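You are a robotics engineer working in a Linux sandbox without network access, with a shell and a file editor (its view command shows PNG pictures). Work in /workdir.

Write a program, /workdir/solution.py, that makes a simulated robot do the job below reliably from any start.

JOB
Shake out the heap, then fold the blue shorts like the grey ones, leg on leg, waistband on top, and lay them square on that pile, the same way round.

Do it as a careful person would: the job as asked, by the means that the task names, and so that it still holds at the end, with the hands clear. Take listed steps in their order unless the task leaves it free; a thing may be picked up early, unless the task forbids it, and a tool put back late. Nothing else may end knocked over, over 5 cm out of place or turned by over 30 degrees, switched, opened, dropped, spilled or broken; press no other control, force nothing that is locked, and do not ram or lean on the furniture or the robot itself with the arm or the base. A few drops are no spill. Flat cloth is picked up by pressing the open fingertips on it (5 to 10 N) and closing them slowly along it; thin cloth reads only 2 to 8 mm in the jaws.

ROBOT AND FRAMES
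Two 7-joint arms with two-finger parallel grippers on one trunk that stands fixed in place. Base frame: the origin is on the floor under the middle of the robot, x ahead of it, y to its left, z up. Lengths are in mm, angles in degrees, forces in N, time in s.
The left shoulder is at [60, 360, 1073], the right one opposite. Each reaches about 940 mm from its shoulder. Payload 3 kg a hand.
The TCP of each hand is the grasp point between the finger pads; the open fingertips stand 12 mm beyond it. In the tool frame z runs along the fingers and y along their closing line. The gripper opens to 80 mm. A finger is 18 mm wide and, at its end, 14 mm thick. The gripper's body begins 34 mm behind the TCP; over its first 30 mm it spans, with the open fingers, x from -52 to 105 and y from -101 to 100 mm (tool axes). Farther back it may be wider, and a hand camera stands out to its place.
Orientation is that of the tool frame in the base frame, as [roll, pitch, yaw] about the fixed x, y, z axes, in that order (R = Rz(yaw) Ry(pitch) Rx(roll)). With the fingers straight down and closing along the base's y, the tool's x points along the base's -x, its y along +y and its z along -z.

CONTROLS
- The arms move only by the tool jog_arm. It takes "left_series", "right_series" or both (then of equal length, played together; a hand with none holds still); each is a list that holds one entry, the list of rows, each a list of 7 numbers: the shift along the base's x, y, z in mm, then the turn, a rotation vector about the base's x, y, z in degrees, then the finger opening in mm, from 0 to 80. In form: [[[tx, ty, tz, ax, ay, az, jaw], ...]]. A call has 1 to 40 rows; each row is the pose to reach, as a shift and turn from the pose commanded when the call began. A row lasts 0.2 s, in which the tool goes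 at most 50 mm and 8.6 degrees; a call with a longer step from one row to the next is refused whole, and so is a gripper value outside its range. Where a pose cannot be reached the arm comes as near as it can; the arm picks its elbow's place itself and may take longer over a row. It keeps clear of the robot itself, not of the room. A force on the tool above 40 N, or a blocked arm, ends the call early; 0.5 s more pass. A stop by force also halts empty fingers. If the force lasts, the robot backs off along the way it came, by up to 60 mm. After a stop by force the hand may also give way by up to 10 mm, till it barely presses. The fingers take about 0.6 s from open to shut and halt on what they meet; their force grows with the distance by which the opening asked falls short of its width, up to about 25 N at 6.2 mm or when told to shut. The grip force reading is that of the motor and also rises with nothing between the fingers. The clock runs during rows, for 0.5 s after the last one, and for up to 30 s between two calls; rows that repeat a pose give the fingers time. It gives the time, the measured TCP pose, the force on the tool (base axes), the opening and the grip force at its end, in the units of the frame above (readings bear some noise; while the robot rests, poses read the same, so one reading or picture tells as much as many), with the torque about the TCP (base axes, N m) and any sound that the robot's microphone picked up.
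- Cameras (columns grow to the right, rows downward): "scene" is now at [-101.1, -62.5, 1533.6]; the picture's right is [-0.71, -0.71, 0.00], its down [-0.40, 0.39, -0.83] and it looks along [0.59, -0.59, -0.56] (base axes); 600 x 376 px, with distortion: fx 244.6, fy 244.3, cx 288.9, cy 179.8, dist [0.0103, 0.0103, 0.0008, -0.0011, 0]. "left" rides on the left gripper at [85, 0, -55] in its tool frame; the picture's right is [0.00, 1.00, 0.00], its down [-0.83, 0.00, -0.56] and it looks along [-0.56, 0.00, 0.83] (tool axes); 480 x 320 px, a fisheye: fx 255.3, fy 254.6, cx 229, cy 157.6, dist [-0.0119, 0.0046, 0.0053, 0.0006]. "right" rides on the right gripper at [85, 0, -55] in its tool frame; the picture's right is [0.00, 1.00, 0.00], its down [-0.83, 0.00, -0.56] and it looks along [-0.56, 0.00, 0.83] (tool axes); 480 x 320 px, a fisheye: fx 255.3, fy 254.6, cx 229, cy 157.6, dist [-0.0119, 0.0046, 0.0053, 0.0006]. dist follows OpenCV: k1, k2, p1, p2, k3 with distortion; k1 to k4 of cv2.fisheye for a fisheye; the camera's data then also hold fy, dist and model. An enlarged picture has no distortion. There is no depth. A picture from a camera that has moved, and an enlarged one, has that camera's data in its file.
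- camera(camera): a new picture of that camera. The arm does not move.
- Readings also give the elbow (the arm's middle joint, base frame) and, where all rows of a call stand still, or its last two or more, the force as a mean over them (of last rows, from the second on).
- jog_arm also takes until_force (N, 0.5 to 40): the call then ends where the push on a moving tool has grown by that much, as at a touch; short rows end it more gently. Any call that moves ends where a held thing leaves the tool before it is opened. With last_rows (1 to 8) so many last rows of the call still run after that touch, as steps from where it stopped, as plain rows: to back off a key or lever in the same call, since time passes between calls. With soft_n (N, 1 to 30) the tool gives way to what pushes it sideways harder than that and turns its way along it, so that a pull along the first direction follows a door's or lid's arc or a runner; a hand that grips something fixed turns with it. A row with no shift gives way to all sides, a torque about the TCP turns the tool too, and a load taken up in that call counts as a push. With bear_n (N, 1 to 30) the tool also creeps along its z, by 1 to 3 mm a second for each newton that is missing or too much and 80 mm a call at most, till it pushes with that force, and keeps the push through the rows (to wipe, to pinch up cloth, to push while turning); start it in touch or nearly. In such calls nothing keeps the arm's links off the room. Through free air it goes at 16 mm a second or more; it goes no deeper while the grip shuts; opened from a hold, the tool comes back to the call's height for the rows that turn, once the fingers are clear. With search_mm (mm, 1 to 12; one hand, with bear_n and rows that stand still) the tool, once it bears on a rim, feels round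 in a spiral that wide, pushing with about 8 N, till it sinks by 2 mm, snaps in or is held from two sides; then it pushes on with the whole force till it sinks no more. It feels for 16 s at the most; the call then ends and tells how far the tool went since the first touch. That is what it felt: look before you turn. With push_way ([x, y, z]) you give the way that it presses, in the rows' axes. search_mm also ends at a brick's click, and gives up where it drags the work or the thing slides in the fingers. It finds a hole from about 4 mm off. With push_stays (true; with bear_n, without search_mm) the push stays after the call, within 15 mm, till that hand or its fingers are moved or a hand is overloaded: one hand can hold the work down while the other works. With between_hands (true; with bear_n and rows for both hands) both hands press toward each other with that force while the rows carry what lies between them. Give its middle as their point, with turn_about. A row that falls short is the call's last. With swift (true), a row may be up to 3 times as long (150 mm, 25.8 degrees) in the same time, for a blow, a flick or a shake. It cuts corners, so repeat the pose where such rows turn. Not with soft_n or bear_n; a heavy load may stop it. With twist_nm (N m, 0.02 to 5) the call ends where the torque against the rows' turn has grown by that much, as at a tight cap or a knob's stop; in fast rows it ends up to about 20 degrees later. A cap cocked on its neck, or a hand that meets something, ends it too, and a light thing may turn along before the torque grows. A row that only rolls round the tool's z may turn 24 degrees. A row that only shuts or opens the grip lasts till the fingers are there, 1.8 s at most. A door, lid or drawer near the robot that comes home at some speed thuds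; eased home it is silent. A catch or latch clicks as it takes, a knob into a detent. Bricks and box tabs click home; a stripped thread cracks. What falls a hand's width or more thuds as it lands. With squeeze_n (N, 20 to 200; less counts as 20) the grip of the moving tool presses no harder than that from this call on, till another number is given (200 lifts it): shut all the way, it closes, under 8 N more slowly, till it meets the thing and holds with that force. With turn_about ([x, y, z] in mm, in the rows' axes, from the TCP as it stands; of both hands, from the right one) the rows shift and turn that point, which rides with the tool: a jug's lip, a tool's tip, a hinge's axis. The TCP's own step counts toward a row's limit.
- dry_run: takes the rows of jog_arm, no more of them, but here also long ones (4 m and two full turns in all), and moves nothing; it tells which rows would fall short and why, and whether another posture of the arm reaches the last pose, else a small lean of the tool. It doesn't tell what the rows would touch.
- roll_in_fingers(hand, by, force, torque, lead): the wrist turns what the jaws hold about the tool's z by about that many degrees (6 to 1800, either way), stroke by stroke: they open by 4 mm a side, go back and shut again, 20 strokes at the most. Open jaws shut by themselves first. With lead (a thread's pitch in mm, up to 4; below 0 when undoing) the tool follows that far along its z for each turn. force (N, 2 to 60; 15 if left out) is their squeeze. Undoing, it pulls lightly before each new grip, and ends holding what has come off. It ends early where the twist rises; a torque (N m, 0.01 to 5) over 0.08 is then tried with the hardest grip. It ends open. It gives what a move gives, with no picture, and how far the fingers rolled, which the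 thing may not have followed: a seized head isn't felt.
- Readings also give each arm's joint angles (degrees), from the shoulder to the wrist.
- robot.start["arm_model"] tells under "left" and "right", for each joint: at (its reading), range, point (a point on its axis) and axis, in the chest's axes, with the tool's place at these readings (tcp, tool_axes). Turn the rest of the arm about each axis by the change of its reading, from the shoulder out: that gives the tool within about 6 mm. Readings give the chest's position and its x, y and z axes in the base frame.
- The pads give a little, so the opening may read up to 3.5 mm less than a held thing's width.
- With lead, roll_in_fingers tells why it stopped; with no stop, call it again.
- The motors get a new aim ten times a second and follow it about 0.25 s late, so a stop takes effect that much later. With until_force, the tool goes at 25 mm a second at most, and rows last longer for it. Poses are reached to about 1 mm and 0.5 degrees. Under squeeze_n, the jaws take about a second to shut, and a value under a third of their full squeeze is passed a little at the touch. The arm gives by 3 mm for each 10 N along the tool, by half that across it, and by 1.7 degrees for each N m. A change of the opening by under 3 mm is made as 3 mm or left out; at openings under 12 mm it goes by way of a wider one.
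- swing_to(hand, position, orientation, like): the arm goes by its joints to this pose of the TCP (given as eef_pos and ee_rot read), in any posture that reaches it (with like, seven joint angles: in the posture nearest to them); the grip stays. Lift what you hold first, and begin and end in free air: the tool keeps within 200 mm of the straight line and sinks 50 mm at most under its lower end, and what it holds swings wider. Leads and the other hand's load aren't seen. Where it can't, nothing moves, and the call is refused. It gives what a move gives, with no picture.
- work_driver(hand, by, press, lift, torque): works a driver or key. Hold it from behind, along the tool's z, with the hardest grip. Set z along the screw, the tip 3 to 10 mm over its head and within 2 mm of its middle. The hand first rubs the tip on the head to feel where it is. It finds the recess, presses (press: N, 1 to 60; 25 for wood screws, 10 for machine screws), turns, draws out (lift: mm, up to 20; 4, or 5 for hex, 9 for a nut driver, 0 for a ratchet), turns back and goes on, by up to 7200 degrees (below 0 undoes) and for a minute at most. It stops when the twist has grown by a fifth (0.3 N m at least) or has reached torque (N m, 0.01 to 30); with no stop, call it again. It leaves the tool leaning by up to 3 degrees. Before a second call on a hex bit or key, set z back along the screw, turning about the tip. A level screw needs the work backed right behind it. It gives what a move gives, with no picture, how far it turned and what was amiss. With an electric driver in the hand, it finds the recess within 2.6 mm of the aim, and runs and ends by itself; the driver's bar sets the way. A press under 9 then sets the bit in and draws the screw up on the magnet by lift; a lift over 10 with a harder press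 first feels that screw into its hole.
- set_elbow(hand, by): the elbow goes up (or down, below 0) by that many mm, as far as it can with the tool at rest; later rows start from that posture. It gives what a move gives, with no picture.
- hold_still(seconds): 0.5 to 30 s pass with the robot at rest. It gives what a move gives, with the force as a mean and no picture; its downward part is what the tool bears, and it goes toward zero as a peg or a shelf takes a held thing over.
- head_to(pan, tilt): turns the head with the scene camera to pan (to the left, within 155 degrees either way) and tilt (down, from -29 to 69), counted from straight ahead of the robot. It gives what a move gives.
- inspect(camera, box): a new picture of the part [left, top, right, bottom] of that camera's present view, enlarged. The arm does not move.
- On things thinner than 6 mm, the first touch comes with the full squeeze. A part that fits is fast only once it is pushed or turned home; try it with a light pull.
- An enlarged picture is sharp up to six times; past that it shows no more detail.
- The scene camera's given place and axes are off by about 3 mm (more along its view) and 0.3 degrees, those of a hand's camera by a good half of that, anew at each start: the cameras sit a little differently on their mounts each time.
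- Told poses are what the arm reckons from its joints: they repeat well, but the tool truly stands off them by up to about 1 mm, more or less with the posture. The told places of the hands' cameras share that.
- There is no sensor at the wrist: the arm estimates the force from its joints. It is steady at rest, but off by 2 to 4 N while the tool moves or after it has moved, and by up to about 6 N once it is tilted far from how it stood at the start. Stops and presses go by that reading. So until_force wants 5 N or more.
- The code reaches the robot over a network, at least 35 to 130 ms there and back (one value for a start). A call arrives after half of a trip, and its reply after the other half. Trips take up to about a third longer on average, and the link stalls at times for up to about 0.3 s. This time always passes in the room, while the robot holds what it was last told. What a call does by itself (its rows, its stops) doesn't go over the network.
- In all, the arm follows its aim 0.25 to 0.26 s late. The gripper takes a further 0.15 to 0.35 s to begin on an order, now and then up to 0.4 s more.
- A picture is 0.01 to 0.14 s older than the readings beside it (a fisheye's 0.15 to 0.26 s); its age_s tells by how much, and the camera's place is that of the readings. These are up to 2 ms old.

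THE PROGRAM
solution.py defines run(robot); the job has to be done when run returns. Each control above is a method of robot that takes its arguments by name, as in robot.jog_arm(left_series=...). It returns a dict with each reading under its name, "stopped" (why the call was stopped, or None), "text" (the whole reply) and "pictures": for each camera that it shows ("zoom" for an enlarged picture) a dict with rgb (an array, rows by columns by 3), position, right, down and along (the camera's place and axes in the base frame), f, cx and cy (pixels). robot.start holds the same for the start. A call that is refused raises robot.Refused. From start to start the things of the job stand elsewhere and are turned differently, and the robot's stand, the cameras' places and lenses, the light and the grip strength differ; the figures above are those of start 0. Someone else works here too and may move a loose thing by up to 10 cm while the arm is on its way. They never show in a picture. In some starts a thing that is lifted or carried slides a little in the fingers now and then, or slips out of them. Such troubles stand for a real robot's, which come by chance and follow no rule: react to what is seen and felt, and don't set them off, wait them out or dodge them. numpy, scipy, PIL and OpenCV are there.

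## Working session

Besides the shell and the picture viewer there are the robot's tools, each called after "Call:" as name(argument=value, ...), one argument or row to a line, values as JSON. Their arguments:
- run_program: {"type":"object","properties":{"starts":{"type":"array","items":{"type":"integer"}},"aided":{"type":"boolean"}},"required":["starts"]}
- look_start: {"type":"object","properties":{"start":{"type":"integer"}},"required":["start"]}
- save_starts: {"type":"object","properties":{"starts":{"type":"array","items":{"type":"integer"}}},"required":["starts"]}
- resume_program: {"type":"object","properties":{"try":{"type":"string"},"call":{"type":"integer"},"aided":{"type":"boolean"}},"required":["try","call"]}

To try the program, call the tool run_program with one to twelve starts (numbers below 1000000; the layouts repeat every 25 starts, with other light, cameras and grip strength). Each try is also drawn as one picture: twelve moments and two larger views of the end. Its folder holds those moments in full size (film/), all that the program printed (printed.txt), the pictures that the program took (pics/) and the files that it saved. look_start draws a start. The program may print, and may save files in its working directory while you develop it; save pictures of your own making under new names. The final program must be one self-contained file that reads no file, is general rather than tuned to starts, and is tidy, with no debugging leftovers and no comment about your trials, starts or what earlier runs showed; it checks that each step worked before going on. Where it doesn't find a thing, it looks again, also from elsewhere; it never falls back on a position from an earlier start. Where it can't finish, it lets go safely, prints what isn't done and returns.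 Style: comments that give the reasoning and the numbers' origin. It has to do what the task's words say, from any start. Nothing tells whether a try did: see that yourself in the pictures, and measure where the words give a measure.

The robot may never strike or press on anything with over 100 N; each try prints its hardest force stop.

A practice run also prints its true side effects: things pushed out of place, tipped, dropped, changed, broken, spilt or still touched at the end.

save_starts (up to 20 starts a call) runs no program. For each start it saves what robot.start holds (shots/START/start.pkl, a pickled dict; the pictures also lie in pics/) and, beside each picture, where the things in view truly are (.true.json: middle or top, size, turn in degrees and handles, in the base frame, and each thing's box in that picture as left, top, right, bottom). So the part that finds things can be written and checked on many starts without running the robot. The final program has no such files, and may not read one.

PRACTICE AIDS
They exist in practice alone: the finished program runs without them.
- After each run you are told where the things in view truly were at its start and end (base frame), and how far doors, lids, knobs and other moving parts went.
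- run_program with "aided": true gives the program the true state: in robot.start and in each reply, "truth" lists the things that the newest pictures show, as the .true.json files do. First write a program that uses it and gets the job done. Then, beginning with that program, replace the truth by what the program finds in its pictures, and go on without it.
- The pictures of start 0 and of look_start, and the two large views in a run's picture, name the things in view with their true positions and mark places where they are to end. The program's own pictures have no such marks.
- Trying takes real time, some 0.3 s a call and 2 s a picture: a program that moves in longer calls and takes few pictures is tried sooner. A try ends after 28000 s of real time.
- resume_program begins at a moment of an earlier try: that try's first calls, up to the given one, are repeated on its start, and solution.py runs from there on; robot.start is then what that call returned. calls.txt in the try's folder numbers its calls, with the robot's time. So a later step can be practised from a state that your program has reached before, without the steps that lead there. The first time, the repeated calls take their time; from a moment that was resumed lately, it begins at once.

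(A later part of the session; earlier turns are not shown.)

View /workdir/m_scene.png

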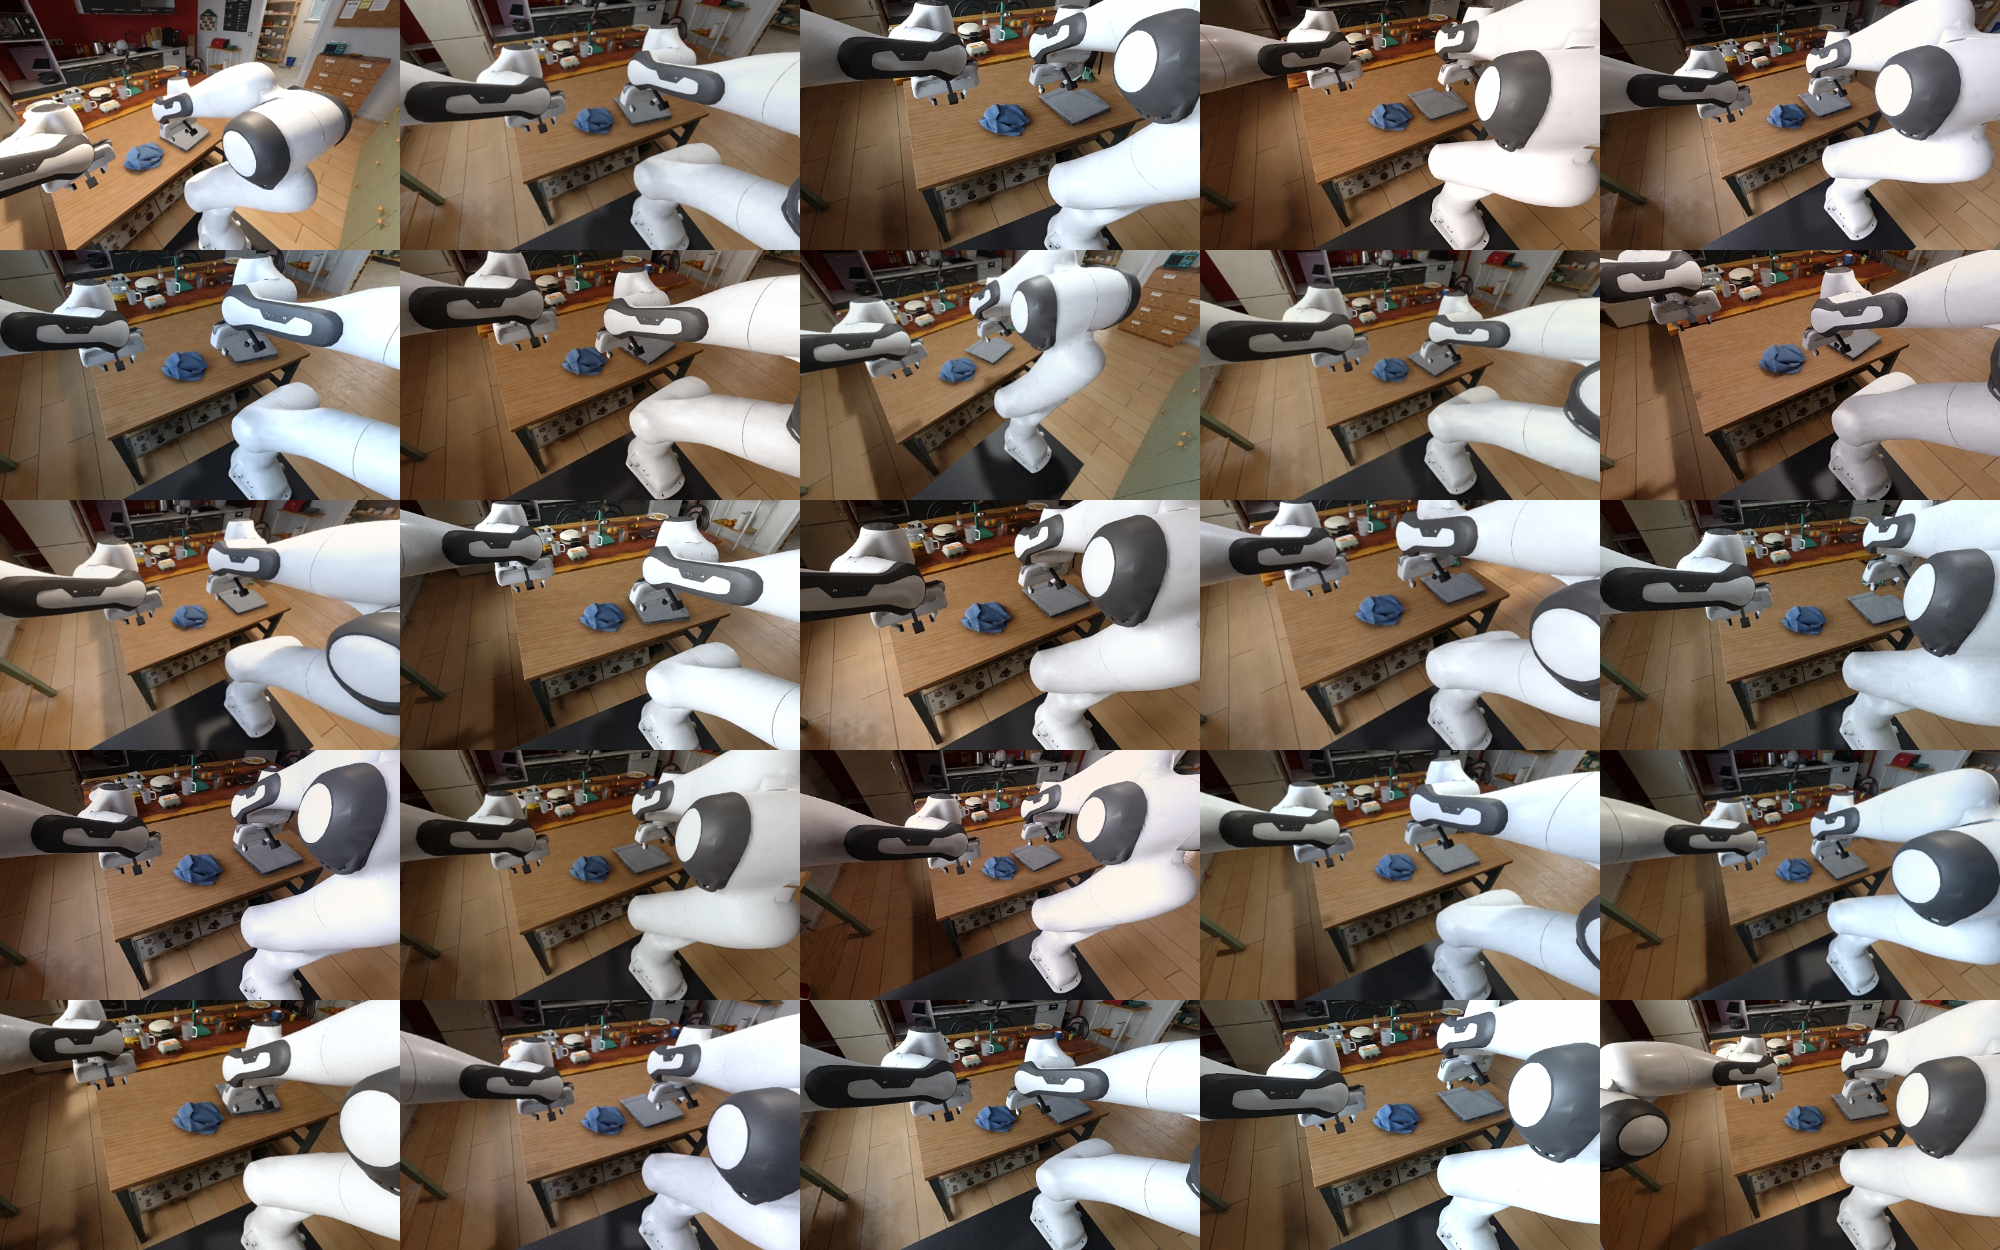

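View /workdir/m_right.png

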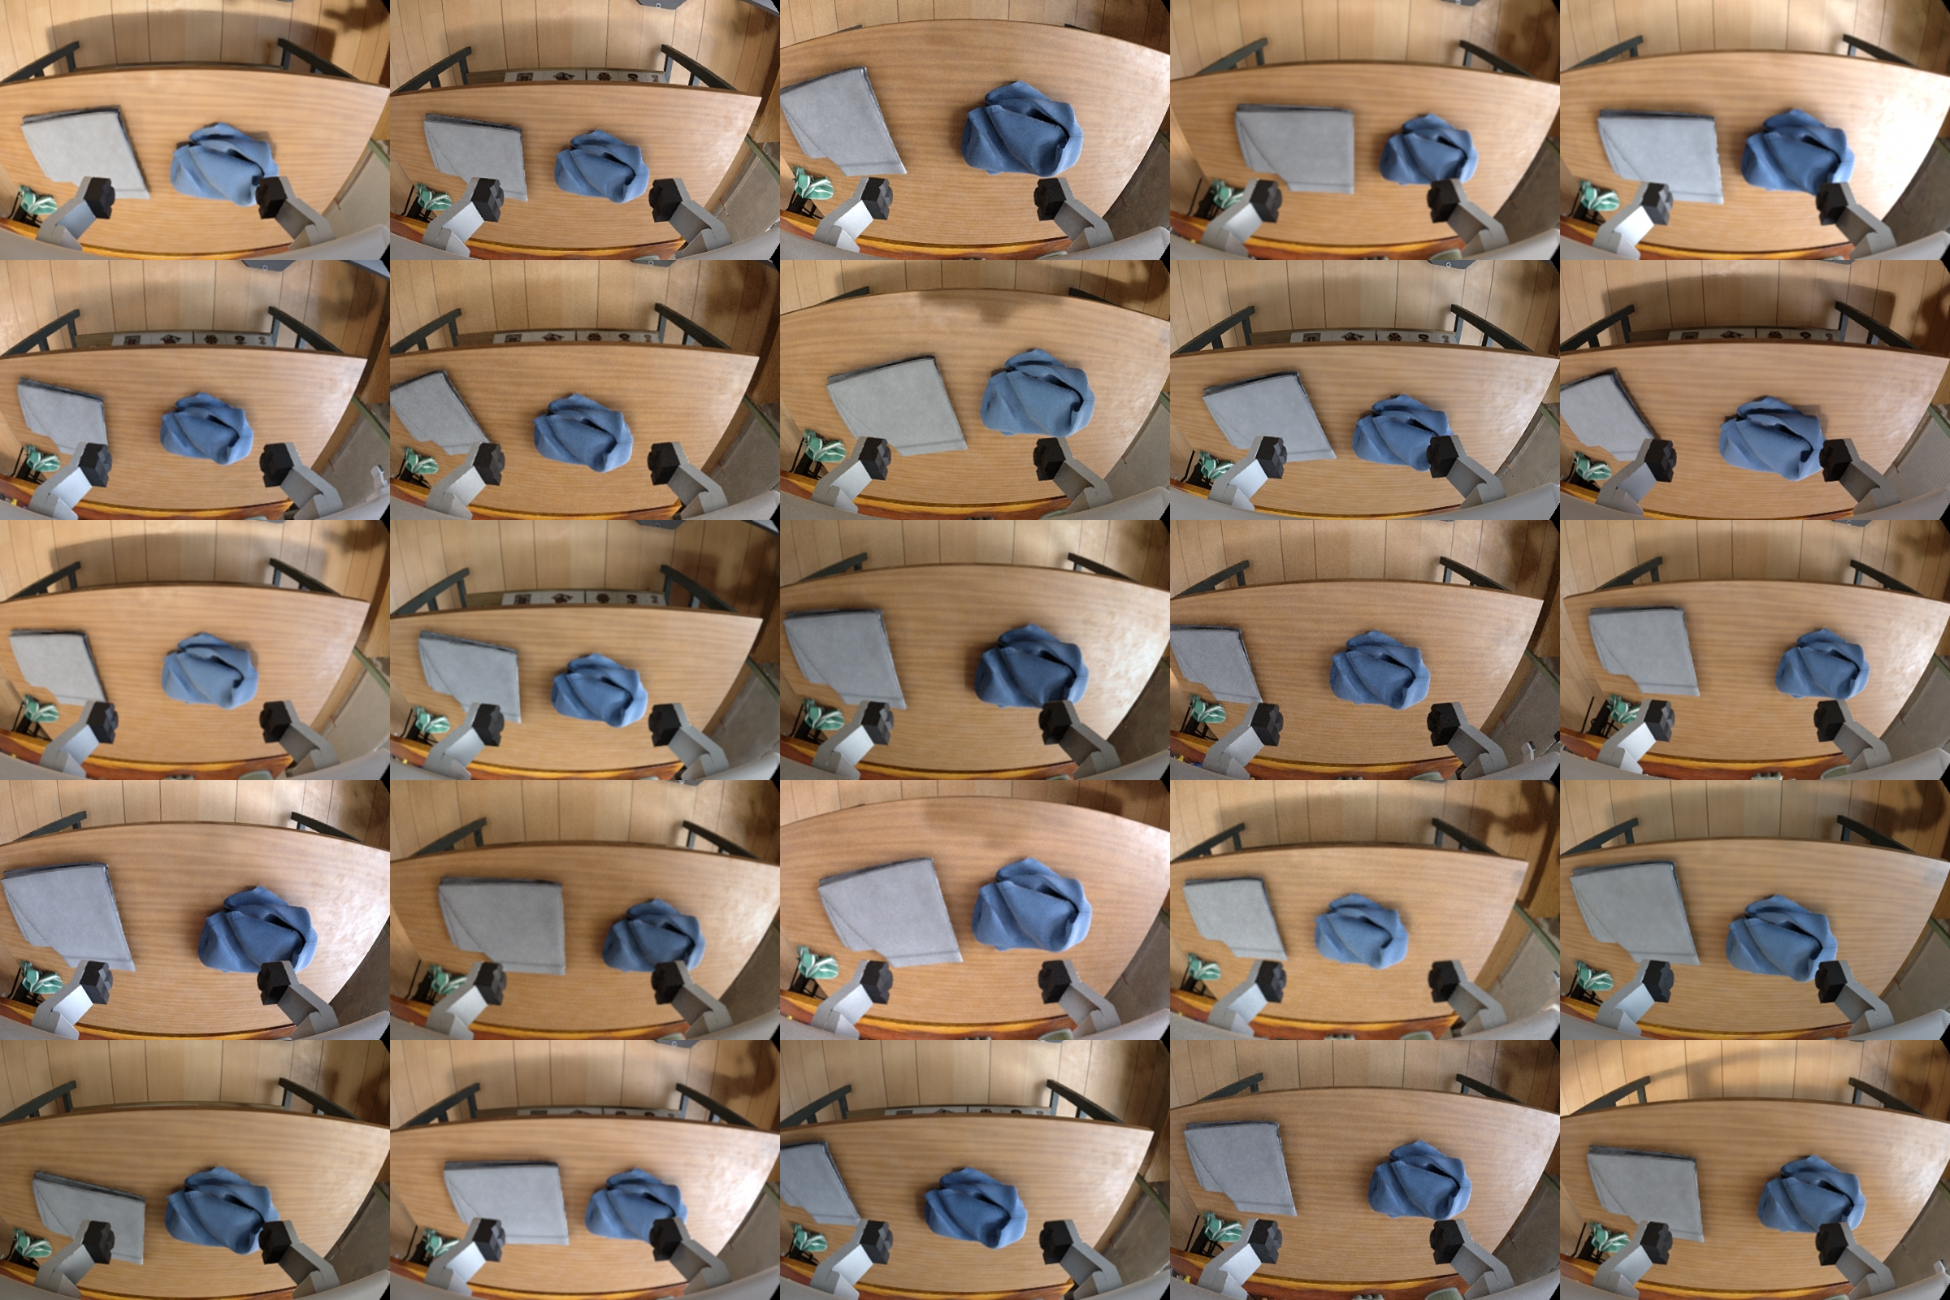

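```bash
cd /workdir; mkdir -p dev; cat > dev/base.py <<'EOF'
import numpy as np, cv2, pickle
from scipy.spatial.transform import Rotation as Rot

def rotm(rpy): return Rot.from_euler('xyz', rpy, degrees=True).as_matrix()
DOWN = np.diag([-1.,1.,-1.])
def tool(yaw=0., pitch=0.):
    return Rot.from_euler('z',yaw,degrees=True).as_matrix() @ Rot.from_euler('y',pitch,degrees=True).as_matrix() @ DOWN

class Bot:
    def __init__(s, robot):
        s.r=robot; s.last=robot.start
        s.jaw={h:(80. if robot.start[h+'_width']>70 else 0. if robot.start[h+'_width']<15 else robot.start[h+'_width']) for h in ('left','right')}
        s.n=0
    def pos(s,h): return np.array(s.last[h+'_eef_pos'],float)
    def rot(s,h): return rotm(s.last[h+'_ee_rot'])
    def rows(s,h,p,R,n,jaw=None):
        d=np.array(p,float)-s.pos(h); rv=Rot.from_matrix(R@s.rot(h).T).as_rotvec(degrees=True)
        j=s.jaw[h] if jaw is None else jaw
        return [[*map(float,d*(i+1)/n),*map(float,rv*(i+1)/n),float(j)] for i in range(n)]
    def move(s,step=45.,**t):
        kw={k:t.pop(k) for k in list(t) if k not in('left','right')}
        n=1
        for h,(p,R,*j) in t.items():
            n=max(n,int(np.ceil(np.linalg.norm(np.array(p)-s.pos(h))/step)),int(np.ceil(np.degrees(Rot.from_matrix(R@s.rot(h).T).magnitude())/8)))
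        for h,(p,R,*j) in t.items():
            if j: s.jaw[h]=j[0]
            kw[h+'_series']=[s.rows(h,p,R,n)]
        s.last=s.r.jog_arm(**kw)
        if s.last['stopped']: print('stopped',s.last['stopped'])
        return s.last
    def pic(s,cam,box=None,name=None):
        r=s.r.camera(camera=cam) if box is None else s.r.inspect(camera=cam,box=box)
        p=r['pictures'][cam if box is None else 'zoom']
        s.n+=1
        pickle.dump((p,r.get('truth')),open(f'p_{name or s.n}.pkl','wb'))
        return p
EOF
cat > dev/e1.py <<'EOF'
def run(robot):
    b=Bot(robot)
    print(robot.start.get('truth'))
    r=b.move(right=([680,-720,1050],tool(0,34)), left=([500,100,1100],tool()))
    print(r['text']); print(r.keys(), r['pictures'].keys())
    b.pic('right',name='pile')
    b.pic('right',[100,30,360,290],name='pilez')
    b.pic('right',[100,30,230,160],name='pilez1')
    b.pic('right',[230,30,360,160],name='pilez2')
    b.pic('right',[100,160,230,290],name='pilez3')
    b.pic('right',[230,160,360,290],name='pilez4')
    r=b.move(right=([680,-355,1050],tool(0,34)))
    b.pic('right',name='heap')
    b.pic('right',[100,30,360,290],name='heapz')
    r=b.move(right=([400,-800,1100],tool(0,0)))
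    robot.head_to(pan=-20,tilt=48)
    b.pic('scene',name='scene')
    b.pic('scene',[180,90,420,250],name='scenez')
EOF
cat dev/base.py dev/e1.py > solution.py
```

```text
(no output)
```

Call:
run_program(
  starts=[0],
  aided=true,
)

```text
start 0: the program ran to its end; ended at 11 s after 14 calls; force stops 0; side effects: none; picture: runs/004_start0/film.png
truly, at the start (base frame, mm): blue shorts middle [632.0, -355.0, 778.0], its own corners (two of the hem, then the upper outer ends) [[583.0, -344.0, 746.0], [589.0, -461.0, 746.0], [697.0, -476.0, 748.0], [724.0, -326.0, 748.0]], the middle of its top edge [652.0, -431.0, 746.0], 18% lying open; folded grey shorts middle [623.0, -720.0, 769.0], turned -83.0 degrees
truly, at the end (base frame, mm): blue shorts middle [632.0, -355.0, 778.0], its own corners (two of the hem, then the upper outer ends) [[583.0, -344.0, 746.0], [589.0, -461.0, 746.0], [697.0, -476.0, 748.0], [724.0, -326.0, 748.0]], the middle of its top edge [652.0, -431.0, 746.0], 18% lying open; folded grey shorts middle [623.0, -720.0, 769.0], turned -83.0 degrees; folded grey shorts middle [619.0, -727.0, 753.0], turned -86.0 degrees
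[{'name': 'blue shorts', 'centre': [632.0, -355.0, 778.0], 'corners': [[750.0, -423.0, 756.0], [674.0, -243.0, 746.0], [543.0, -286.0, 779.0], [574.0, -481.0, 771.0]], 'top_z': 863.0, 'own_corners': [[583.0, -344.0, 746.0], [589.0, -461.0, 746.0], [697.0, -476.0, 748.0], [724.0, -326.0, 748.0]], 'lies_open': 0.18, 'neck': [652.0, -431.0, 746.0]}, {'name': 'folded grey shorts', 'centre': [623.0, -720.0, 769.0], 'size': [317.0, 278.0, 16.0], 'yaw': -83.0, 'tilt': 0, 'foot_top_z': [761.0, 777.0]}]
t: 2.8
left_eef_pos: [500.1, 100.2, 1100.3]
left_ee_rot: [-179.9, 0.0, -180.0]
left_contact_force: [0.5, 2.3, 0.8]
left_wrist_torque: [-0.23, 0.02, 0.01]
left_width: 80.0
left_gripper_force: 0.1
left_joint angles: [36.3, -7.5, -5.5, 122.8, -0.7, 64.6, 31.2]
left_elbow: [97.0, 343.0, 1397.0]
right_eef_pos: [649.0, -693.3, 1049.4]
right_ee_rot: [179.9, -30.6, -179.9]
right_contact_force: [1.2, 1.3, 0.3]
right_wrist_torque: [-0.26, 0.05, 0.25]
right_width: 80.0
right_gripper_force: 0.0
right_joint angles: [-23.5, 57.8, -4.2, 30.4, -11.0, 119.2, -29.8]
right_elbow: [343.0, -489.8, 1171.8]
right hand out of reach, approached as far as the arm can: row 9 (row 9: the arm is stretched; short by 41.0 mm and 3.0 degrees)
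left joints allow a turn about the tool's z of: [240.0, -90.0]
right joints allow a turn about the tool's z of: [150.0, -180.0]
chest position: [0.1, 0.1, 1072.9]
chest axes: [[1.0, 0.0001, 0.0001], [-0.0001, 1.0, -0.0002], [-0.0001, 0.0002, 1.0]]
head pan, tilt: [-44.8, 33.9]
dict_keys(['stopped', 'text', 't', 'left_eef_pos', 'left_ee_rot', 'left_contact_force', 'left_wrist_torque', 'left_width', 'left_gripper_force', 'left_joint angles', 'left_elbow', 'right_eef_pos', 'right_ee_rot', 'right_contact_force', 'right_wrist_torque', 'right_width', 'right_gripper_force', 'right_joint angles', 'right_elbow', 'right hand out of reach, approached as far as the arm can', "left joints allow a turn about the tool's z of", "right joints allow a turn about the tool's z of", 'chest position', 'chest axes', 'head pan, tilt', 'truth', 'pictures']) dict_keys([])
```

```bash
cd /workdir; ls -R runs/004_start0; cat runs/004_start0/calls.txt | cut -c1-200
```

```text
runs/004_start0:
calls.txt
film
film.png
p_heap.pkl
p_heapz.pkl
p_pile.pkl
p_pilez.pkl
p_pilez1.pkl
p_pilez2.pkl
p_pilez3.pkl
p_pilez4.pkl
p_scene.pkl
p_scenez.pkl
pics
printed.txt
solution.py

runs/004_start0/film:
00_0s.png
01_0s.png
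02_6s.png
03_6s.png
04_6s.png
05_11s.png
06_11s.png
07_11s.png
08_11s.png
09_11s.png
10_11s.png
11_11s.png

runs/004_start0/pics:
000_left.json
000_left.png
000_right.json
000_right.png
000_scene.json
000_scene.png
002_right.json
002_right.png
003_zoom.json
003_zoom.png
004_zoom.json
004_zoom.png
005_zoom.json
005_zoom.png
006_zoom.json
006_zoom.png
007_zoom.json
007_zoom.png
010_right.json
010_right.png
011_zoom.json
011_zoom.png
015_scene.json
015_scene.png
016_zoom.json
016_zoom.png
1 2.8 s jog_arm
2 2.9 s camera
3 3.0 s inspect
4 3.1 s inspect
5 3.1 s inspect
6 3.2 s inspect
7 3.3 s inspect
8 5.6 s jog_arm
9 5.6 s camera
10 5.7 s inspect
11 9.4 s jog_arm
12 10.8 s head_to
13 10.9 s camera
14 11.0 s inspect
```

View /workdir/runs/004_start0/film.png

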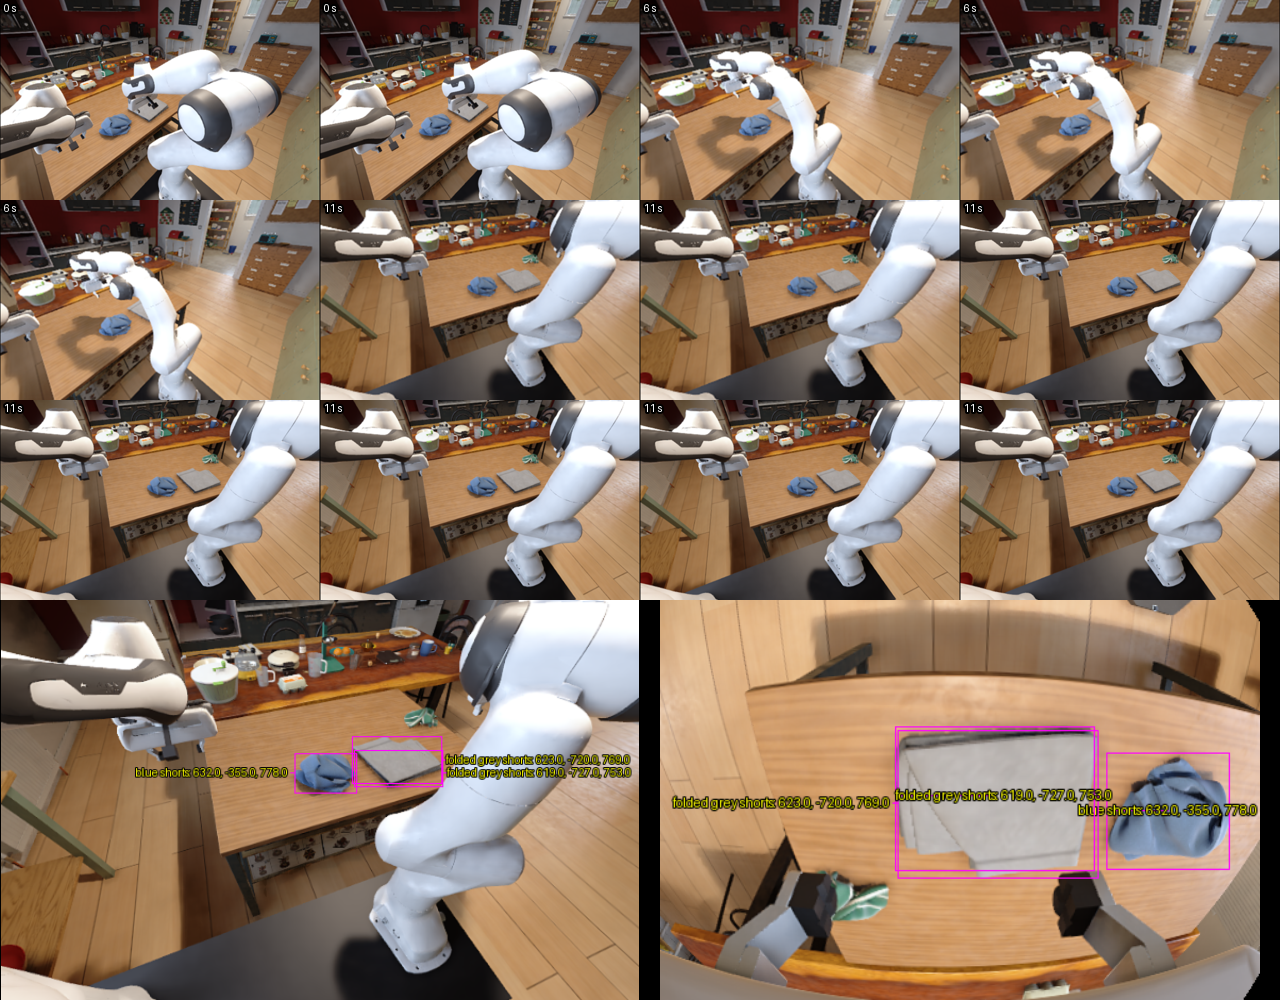

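```bash
cd /workdir; cat > dev/viz.py <<'EOF'
import numpy as np, cv2, json, pickle, sys, glob
def load(path):
    if path.endswith('.pkl'): return pickle.load(open(path,'rb'))[0]
    p=json.load(open(path[:-4]+'.json')); p['rgb']=cv2.imread(path)[:,:,::-1].copy(); return p
def project(p,P):
    P=np.asarray(P,float); sh=P.shape[:-1]; d=P.reshape(-1,3)-np.array(p['position'])
    x,y,z=d@np.array(p['right']),d@np.array(p['down']),d@np.array(p['along'])
    k=p.get('dist'); fy=p.get('fy',p['f'])
    if p.get('model')=='fisheye':
        r=np.hypot(x,y)+1e-9; t=np.arctan2(r,z); td=t*(1+k[0]*t**2+k[1]*t**4+k[2]*t**6+k[3]*t**8); u,v=x/r*td,y/r*td
    else:
        z=np.maximum(z,1e-3);u,v=x/z,y/z
        if k is not None and len(k)==5:
            r2=u*u+v*v; g=1+k[0]*r2+k[1]*r2**2+k[4]*r2**3
            u,v=u*g+2*k[2]*u*v+k[3]*(r2+2*u*u), v*g+k[2]*(r2+2*v*v)+2*k[3]*u*v
    return np.stack([p['f']*u+p['cx'],fy*v+p['cy']],-1).reshape(*sh,2)
def ortho(p,z=746,xr=(300,1100),yr=(-1100,300),mm=1.5,grid=True):
    xs=np.arange(xr[1],xr[0],-mm); ys=np.arange(yr[1],yr[0],-mm)
    X,Y=np.meshgrid(xs,ys,indexing='ij'); uv=project(p,np.stack([X,Y,np.full_like(X,z)],-1)).astype(np.float32)
    o=cv2.remap(p['rgb'],uv[...,0],uv[...,1],cv2.INTER_CUBIC)
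    if grid:
        for x in range(-2000,2000,100):
            if xr[0]<x<xr[1]:
                r=int((xr[1]-x)/mm); cv2.putText(o,str(x),(0,r),0,.4,(255,255,0)); 
                for y in range(-2000,2000,100):
                    c=int((yr[1]-y)/mm); cv2.drawMarker(o,(c,r),(255,255,0),0,5)
            if yr[0]<x<yr[1]:
                c=int((yr[1]-x)/mm); cv2.putText(o,str(x),(c-15,10),0,.4,(255,255,0))
    return o
def mont(ims,n,w=None):
    if w: ims=[cv2.resize(i,(w,int(i.shape[0]*w/i.shape[1])),interpolation=cv2.INTER_AREA if w<i.shape[1] else cv2.INTER_CUBIC) for i in ims]
    H=max(i.shape[0] for i in ims);W=max(i.shape[1] for i in ims)
    ims=[np.pad(i,((0,H-i.shape[0]),(0,W-i.shape[1]),(0,0))) for i in ims]
    while len(ims)%n: ims.append(np.zeros_like(ims[0]))
    return np.vstack([np.hstack(ims[i:i+n]) for i in range(0,len(ims),n)])
def save(name,im): cv2.imwrite(name,np.ascontiguousarray(im[:,:,::-1]))
EOF
python3 -c "
import sys; sys.path.insert(0,'dev')
from viz import *
d='runs/004_start0/'
for n in ['pile','pilez','pilez1','scenez']:
    p=load(d+f'p_{n}.pkl'); print(n,p['rgb'].shape,{k:v for k,v in p.items() if k!='rgb'})
save('v1.png',mont([load(d+f'p_{n}.pkl')['rgb'] for n in ['pilez','heapz']],2))
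save('v2.png',mont([ortho(load(d+'p_pile.pkl'),777,(400,900),(-1000,-500),0.7),ortho(load(d+'p_pilez.pkl'),777,(400,900),(-1000,-500),0.7)],2))
save('v3.png',ortho(load(d+'p_scene.pkl'),745,(200,1400),(-1400,400),1.5))
"
```

```text
pile (320, 480, 3) {'position': array([ 604.8, -694.1, 1138.9]), 'right': array([-3.0e-04,  1.0e+00,  1.7e-03]), 'down': array([9.981e-01, 1.000e-04, 6.170e-02]), 'along': array([ 0.0617,  0.0017, -0.9981]), 'f': 255.3, 'cx': 229.0, 'cy': 157.6, 'fy': 254.6, 'dist': array([-0.0119,  0.0046,  0.0053,  0.0006]), 'model': 'fisheye', 'age_s': 0.169}
pilez (480, 480, 3) {'position': array([ 604.6, -694.1, 1138.6]), 'right': array([-2.0e-04,  1.0e+00,  2.1e-03]), 'down': array([0.9981, 0.    , 0.0608]), 'along': array([ 0.0608,  0.0021, -0.9981]), 'f': 382.6, 'cx': 237.4, 'cy': 234.4, 'age_s': 0.182}
pilez1 (480, 480, 3) {'position': array([ 604.5, -694. , 1138.7]), 'right': array([-1.e-04,  1.e+00,  2.e-03]), 'down': array([0.9981, 0.    , 0.0608]), 'along': array([ 0.0608,  0.0019, -0.9981]), 'f': 773.1, 'cx': 476.2, 'cy': 471.9, 'age_s': 0.185}
scenez (377, 600, 3) {'position': array([ -89.8,  -26.8, 1513. ]), 'right': array([-0.3407, -0.9402,  0.    ]), 'down': array([-0.6978,  0.2529, -0.6701]), 'along': array([ 0.63  , -0.2283, -0.7422]), 'f': 575.6, 'cx': 273.6, 'cy': 211.3, 'age_s': 0.08}
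```

View /workdir/v1.png

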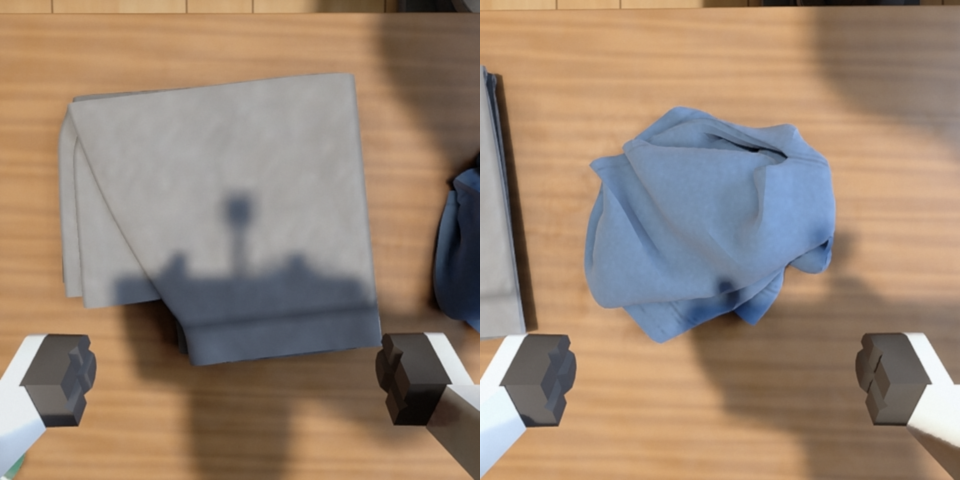

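View /workdir/v2.png

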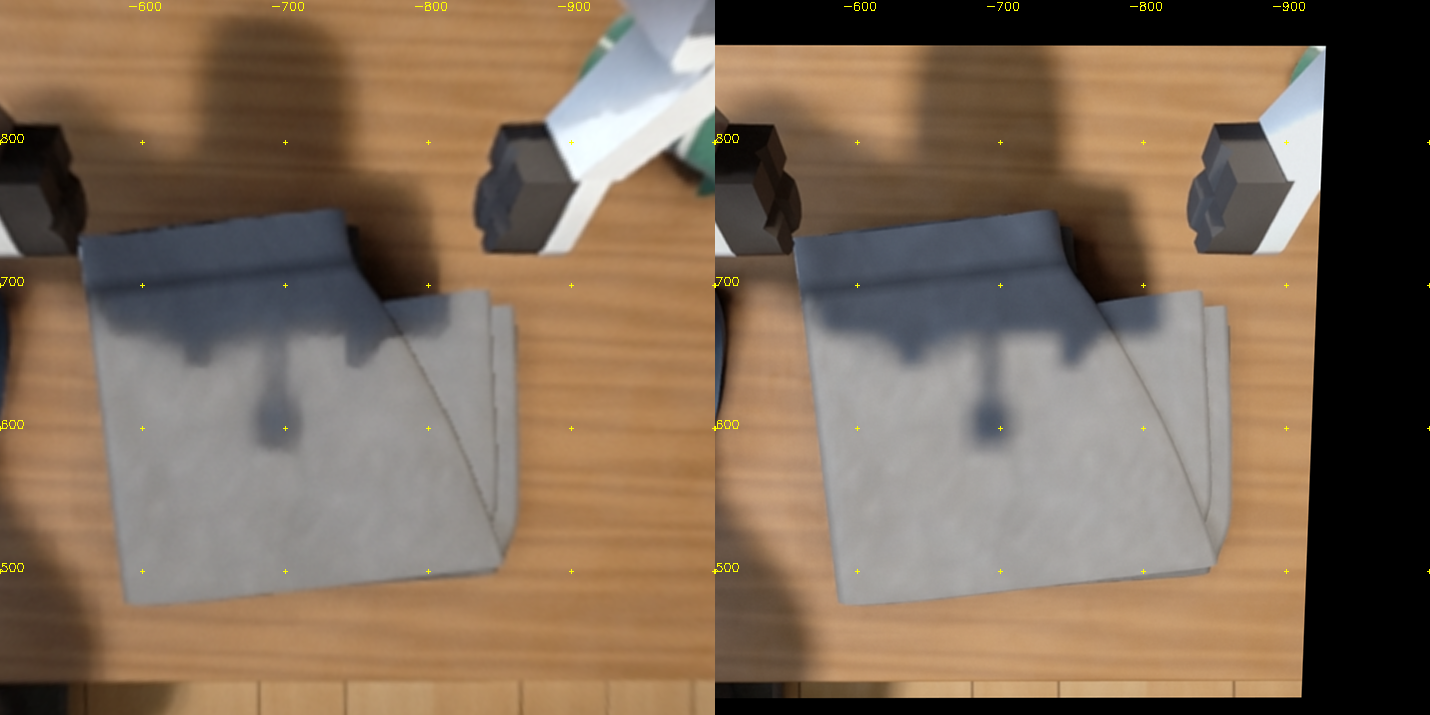

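View /workdir/v3.png

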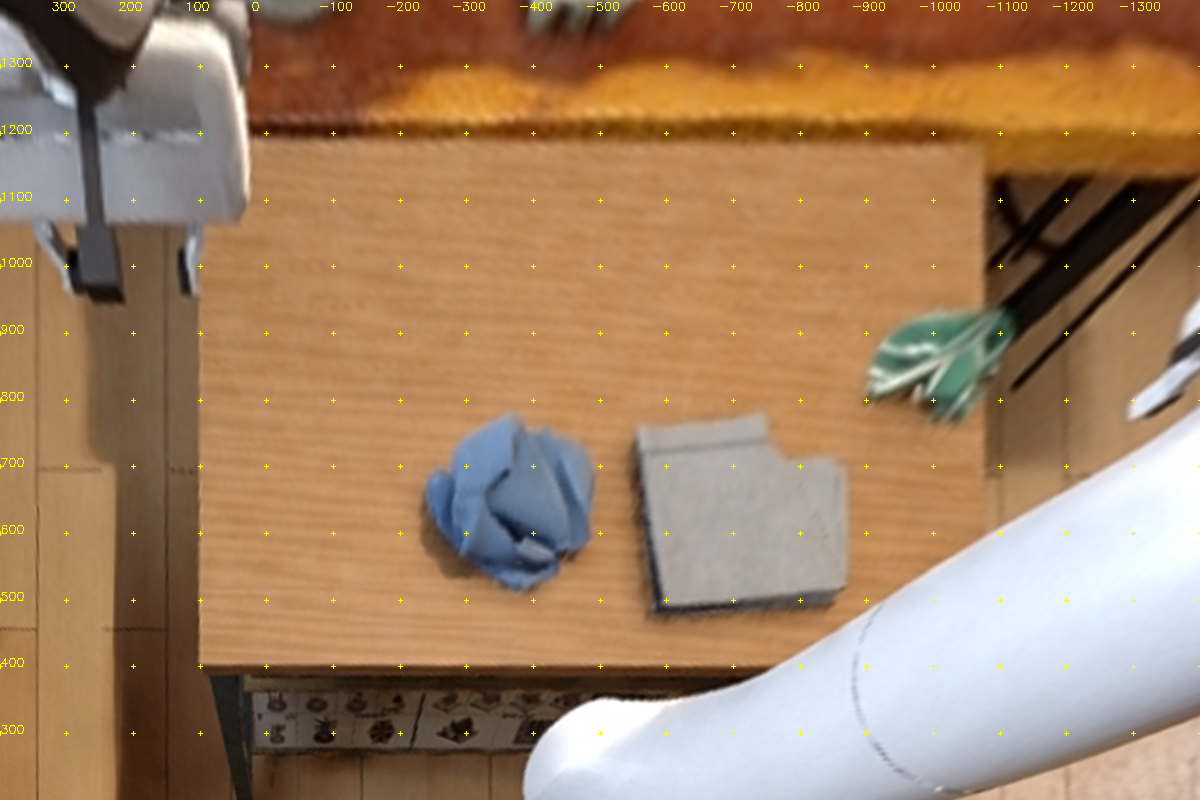

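```bash
cd /workdir; cat >> dev/base.py <<'EOF'
    def st(s,tag=''):
        r=s.last
        print(tag,'t',r['t'],*[f"{h[0]}: {r[h+'_eef_pos']} F{r[h+'_contact_force']} w{r[h+'_width']} g{r[h+'_gripper_force']}" for h in('left','right')], r['stopped'] or '', [k+str(r[k]) for k in r if 'reach' in k] or '')
    def truth(s,r=None):
        r=r or s.last
        for t in r.get('truth') or []:
            if t['name']=='blue shorts': print('  T',{k:v for k,v in t.items() if k not in('name','corners','box')})
    def grip(s,n=5,**j):
        kw={k:j.pop(k) for k in list(j) if k not in('left','right')}
        for h,w in j.items():
            w0=s.jaw[h]; s.jaw[h]=w
            kw[h+'_series']=[[[0,0,0,0,0,0,float(w0+(w-w0)*(i+1)/n)] for i in range(n)]+[[0,0,0,0,0,0,float(w)]]*3]
        s.last=s.r.jog_arm(**kw); return s.last
EOF
cat > dev/e2.py <<'EOF'
def run(robot):
    b=Bot(robot)
    b.move(right=([630,-350,900],tool(0,0)), left=([400,200,1100],tool()))
    robot.head_to(pan=-20,tilt=35)
    b.move(right=([630,-350,800],tool(0,0)),step=20); b.st('down')
    b.grip(right=0); b.st('shut')
    b.move(right=([600,-300,1000],tool(0,0))); b.st('up')
    b.pic('scene',[180,60,420,300],name='a')
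    b.move(right=([570,-250,1250],tool(0,0))); b.st('up')
    b.pic('scene',[180,60,420,300],name='b')
    b.move(right=([570,-250,1420],tool(0,-45))); b.st('up')
    b.last=robot.hold_still(seconds=2); b.st(); b.truth()
    b.pic('scene',[180,60,420,300],name='c')
    b.pic('scene',name='d')
    b.pic('right',name='e')
EOF
cat dev/base.py dev/e2.py > solution.py
```

```text
(no output)
```

Call:
run_program(
  starts=[0],
  aided=true,
)

```text
start 0: the program ran to its end; ended at 20 s after 13 calls; force stops 0; side effects: wash shorts is still touched; picture: runs/005_start0/film.png
truly, at the start (base frame, mm): blue shorts middle [632.0, -355.0, 778.0], its own corners (two of the hem, then the upper outer ends) [[583.0, -344.0, 746.0], [589.0, -461.0, 746.0], [697.0, -476.0, 748.0], [724.0, -326.0, 748.0]], the middle of its top edge [652.0, -431.0, 746.0], 18% lying open; folded grey shorts middle [623.0, -720.0, 769.0], turned -83.0 degrees
truly, at the end (base frame, mm): blue shorts middle [588.0, -249.0, 1275.0], its own corners (two of the hem, then the upper outer ends) [[545.0, -269.0, 1026.0], [617.0, -324.0, 1273.0], [606.0, -279.0, 1270.0], [649.0, -248.0, 1082.0]], the middle of its top edge [677.0, -282.0, 1240.0], 11% lying open
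down t 5.9 l: [399.7, 199.7, 1100.1] F[1.0, 2.2, 2.2] w80.0 g0.0 r: [630.1, -349.6, 802.3] F[-0.4, 2.1, 5.7] w80.0 g0.1  
shut t 11.1 l: [399.8, 199.7, 1100.1] F[1.7, 2.4, 2.8] w80.0 g0.1 r: [630.7, -349.6, 801.2] F[0.1, 0.0, 5.6] w12.8 g23.5  
up t 13.4 l: [399.9, 198.5, 1100.2] F[0.0, 2.7, 1.8] w80.0 g0.1 r: [600.5, -299.4, 999.0] F[-1.2, 1.3, -1.1] w12.2 g22.4  
up t 15.2 l: [400.2, 198.4, 1100.1] F[2.0, 2.9, 2.0] w80.0 g0.0 r: [569.6, -249.4, 1249.7] F[-1.3, 1.7, -0.9] w12.2 g22.2  
up t 17.1 l: [400.1, 198.6, 1100.1] F[0.9, 2.0, 1.2] w80.0 g0.0 r: [569.9, -250.1, 1420.5] F[-1.1, 3.2, -2.6] w12.0 g21.5  
 t 19.7 l: [399.9, 198.5, 1100.2] F[0.3, 1.8, 1.3] w80.0 g0.1 r: [569.5, -250.1, 1420.5] F[-2.0, 2.9, -2.5] w12.0 g21.1  
  T {'centre': [589.0, -251.0, 1275.0], 'top_z': 1472.0, 'own_corners': [[547.0, -278.0, 1027.0], [619.0, -325.0, 1274.0], [608.0, -280.0, 1270.0], [651.0, -254.0, 1082.0]], 'lies_open': 0.11, 'neck': [679.0, -282.0, 1241.0]}
```

```bash
cd /workdir; python3 -c "
import sys; sys.path.insert(0,'dev')
from viz import *
d='runs/005_start0/'
save('v1.png',mont([load(d+f'p_{n}.pkl')['rgb'] for n in 'abcde'],3,500))
"
```

```text
(no output)
```

View /workdir/v1.png

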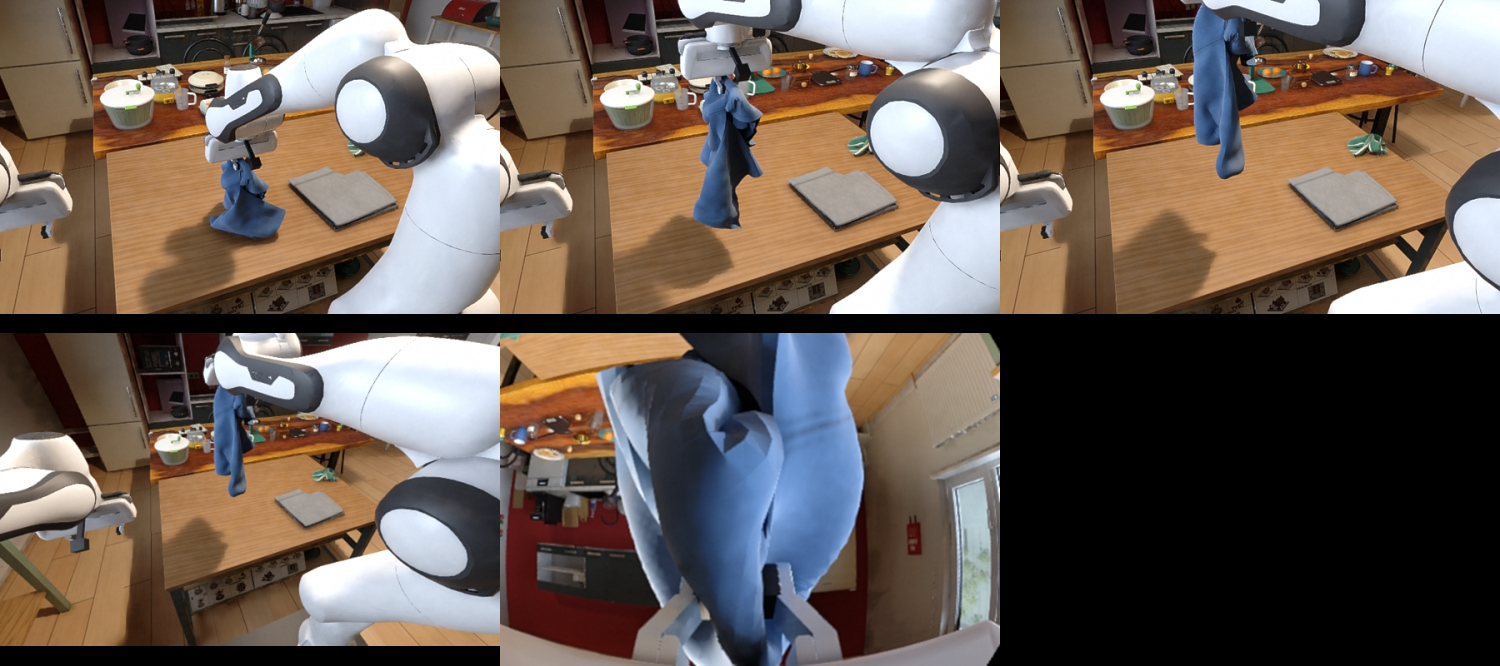

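```bash
cd /workdir; cat > dev/kin.py <<'EOF'
import numpy as np, pickle
from scipy.spatial.transform import Rotation as Rot
from scipy.optimize import least_squares
S=pickle.load(open('/workdir/shots/0/start.pkl','rb')); M=S['arm_model']; C=np.array([0,0,1073.])
def fk(h,q,pts=False):
    m=M[h]; R=np.eye(3); t=np.zeros(3); P=[]
    for a,p,d in zip(m['axis'],m['point'],np.array(q)-m['at']):
        a=np.array(a)/np.linalg.norm(a); p=np.array(p)
        P.append(R@p+t+C)
        r=Rot.from_rotvec(a*np.radians(d)).as_matrix()
        t=R@(p-r@p)+t; R=R@r
    out=(R@np.array(m['tcp'])+t+C, R@np.array(m['tool_axes']).T)
    return (*out,P) if pts else out
def ik(h,p,R,q0=None):
    q0=np.array(M[h]['at'] if q0 is None else q0,float); lo,hi=np.array(M[h]['range']).T
    def f(q):
        a,B=fk(h,q); return np.r_[a-p,Rot.from_matrix(B@R.T).as_rotvec(degrees=True)*5,(q-q0)*0.01]
    r=least_squares(f,np.clip(q0,lo+1,hi-1),bounds=(lo,hi),max_nfev=60)
    return r.x,np.linalg.norm(r.fun[:6])
SH={'left':np.array([60,360,1073.]),'right':np.array([60,-360,1073.])}
def wrist_dist(h,p,z):
    """least distance shoulder-wrist for tool axis z"""
    z=np.array(z,float); c=np.array(p)-207*z-SH[h]; a=c@z; r=np.linalg.norm(c-a*z)
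    return np.hypot(a,r-88)
if __name__=='__main__':
    print(fk('right',[-23.5, 57.8, -4.2, 30.4, -11.0, 119.2, -29.8],True))
    for z in (757,790,1000,1250,1450,1550):
        for tilt in (0,15,30,45,60,90):
            t=np.radians(tilt); r=0
            for rr in range(300,1000,2):
                if wrist_dist('right',SH['right']*[1,1,0]+[rr,0,z],[np.sin(t),0,-np.cos(t)])<712: r=rr
            print(f'z{z} tilt{tilt}:{r}',end='  ')
        print()
EOF
python3 dev/kin.py
```

```text
(array([ 649.1288774 , -693.22733631, 1049.40742259]), array([[-0.86024691, -0.00159386, -0.5098752 ],
       [-0.00262868,  0.99999571,  0.00130902],
       [ 0.50987092,  0.00246637, -0.86024742]]), [array([  60., -360., 1073.]), array([  60., -360., 1073.]), array([ 305.27528062, -466.62969244, 1241.39392924]), array([ 343.03405464, -489.70488927, 1171.76706462]), array([ 688.95004031, -649.97931092, 1266.49583863]), array([ 688.95004031, -649.97931092, 1266.49583863]), array([ 700.10782592, -693.37826522, 1135.43720829])])
z757 tilt0:790  z757 tilt15:836  z757 tilt30:868  z757 tilt45:880  z757 tilt60:874  z757 tilt90:880  
z790 tilt0:794  z790 tilt15:842  z790 tilt30:876  z790 tilt45:892  z790 tilt60:886  z790 tilt90:890  
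z1000 tilt0:786  z1000 tilt15:842  z1000 tilt30:888  z1000 tilt45:920  z1000 tilt60:932  z1000 tilt90:918  
z1250 tilt0:686  z1250 tilt15:756  z1250 tilt30:818  z1250 tilt45:870  z1250 tilt60:904  z1250 tilt90:912  
z1450 tilt0:494  z1450 tilt15:584  z1450 tilt30:674  z1450 tilt45:750  z1450 tilt60:808  z1450 tilt90:856  
z1550 tilt0:0  z1550 tilt15:418  z1550 tilt30:542  z1550 tilt45:646  z1550 tilt60:724  z1550 tilt90:802  
```

```bash
cd /workdir; cat >> dev/base.py <<'EOF'
    def path(s,kw=None,**t):
        """t[h] = list of (p,R) absolute, one per row"""
        kw=dict(kw or {})
        for h,L in t.items():
            p0,R0=s.pos(h),s.rot(h)
            kw[h+'_series']=[[[*map(float,np.array(p)-p0),*map(float,Rot.from_matrix(R@R0.T).as_rotvec(degrees=True)),float(s.jaw[h])] for p,R in L]]
        s.last=s.r.jog_arm(**kw)
        if s.last['stopped']: print('stopped',s.last['stopped'])
        return s.last
import time
T0=time.time()
def wall(tag=''): print('   wall',tag,round(time.time()-T0,1))
def lean(az,tilt,yaw=0.):
    """fingers lean by tilt toward azimuth az; yaw about the vertical"""
    a=np.radians(az)
    return Rot.from_rotvec(np.array([np.sin(a),-np.cos(a),0])*np.radians(tilt)).as_matrix()@tool(yaw)
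EOF
cat > dev/e3.py <<'EOF'
def run(robot):
    b=Bot(robot); wall('start')
    b.move(right=([630,-350,900],tool(0,0)), left=([400,250,1050],tool()))
    robot.head_to(pan=-20,tilt=40); wall('moved')
    b.move(right=([630,-350,810],tool(0,0)),step=20); b.st('down'); wall()
    b.grip(n=1,right=0); b.st('shut'); wall()
    b.move(right=([560,-60,1280],lean(30,20))); b.st('up'); wall()
    p=b.pos('right'); R=b.rot('right')
    b.path(dict(swift=True),right=[(p+[0,0,dz],R) for dz in (80,80,-40,-40,80,80,-40,-40,80,80,0,0)]); b.st('shake'); wall()
    b.last=robot.hold_still(seconds=1.5); b.st(); wall()
    b.pic('scene',[130,40,450,300],name='a'); b.truth(); wall('pic')
    b.move(right=([560,-60,1150],lean(30,10)),step=25)
    b.move(right=([560,-400,900],lean(30,0)),step=35); b.st('laid'); wall()
    b.pic('scene',[130,40,450,300],name='b'); b.truth(); wall('pic')
EOF
cat dev/base.py dev/e3.py > solution.py
```

```text
(no output)
```

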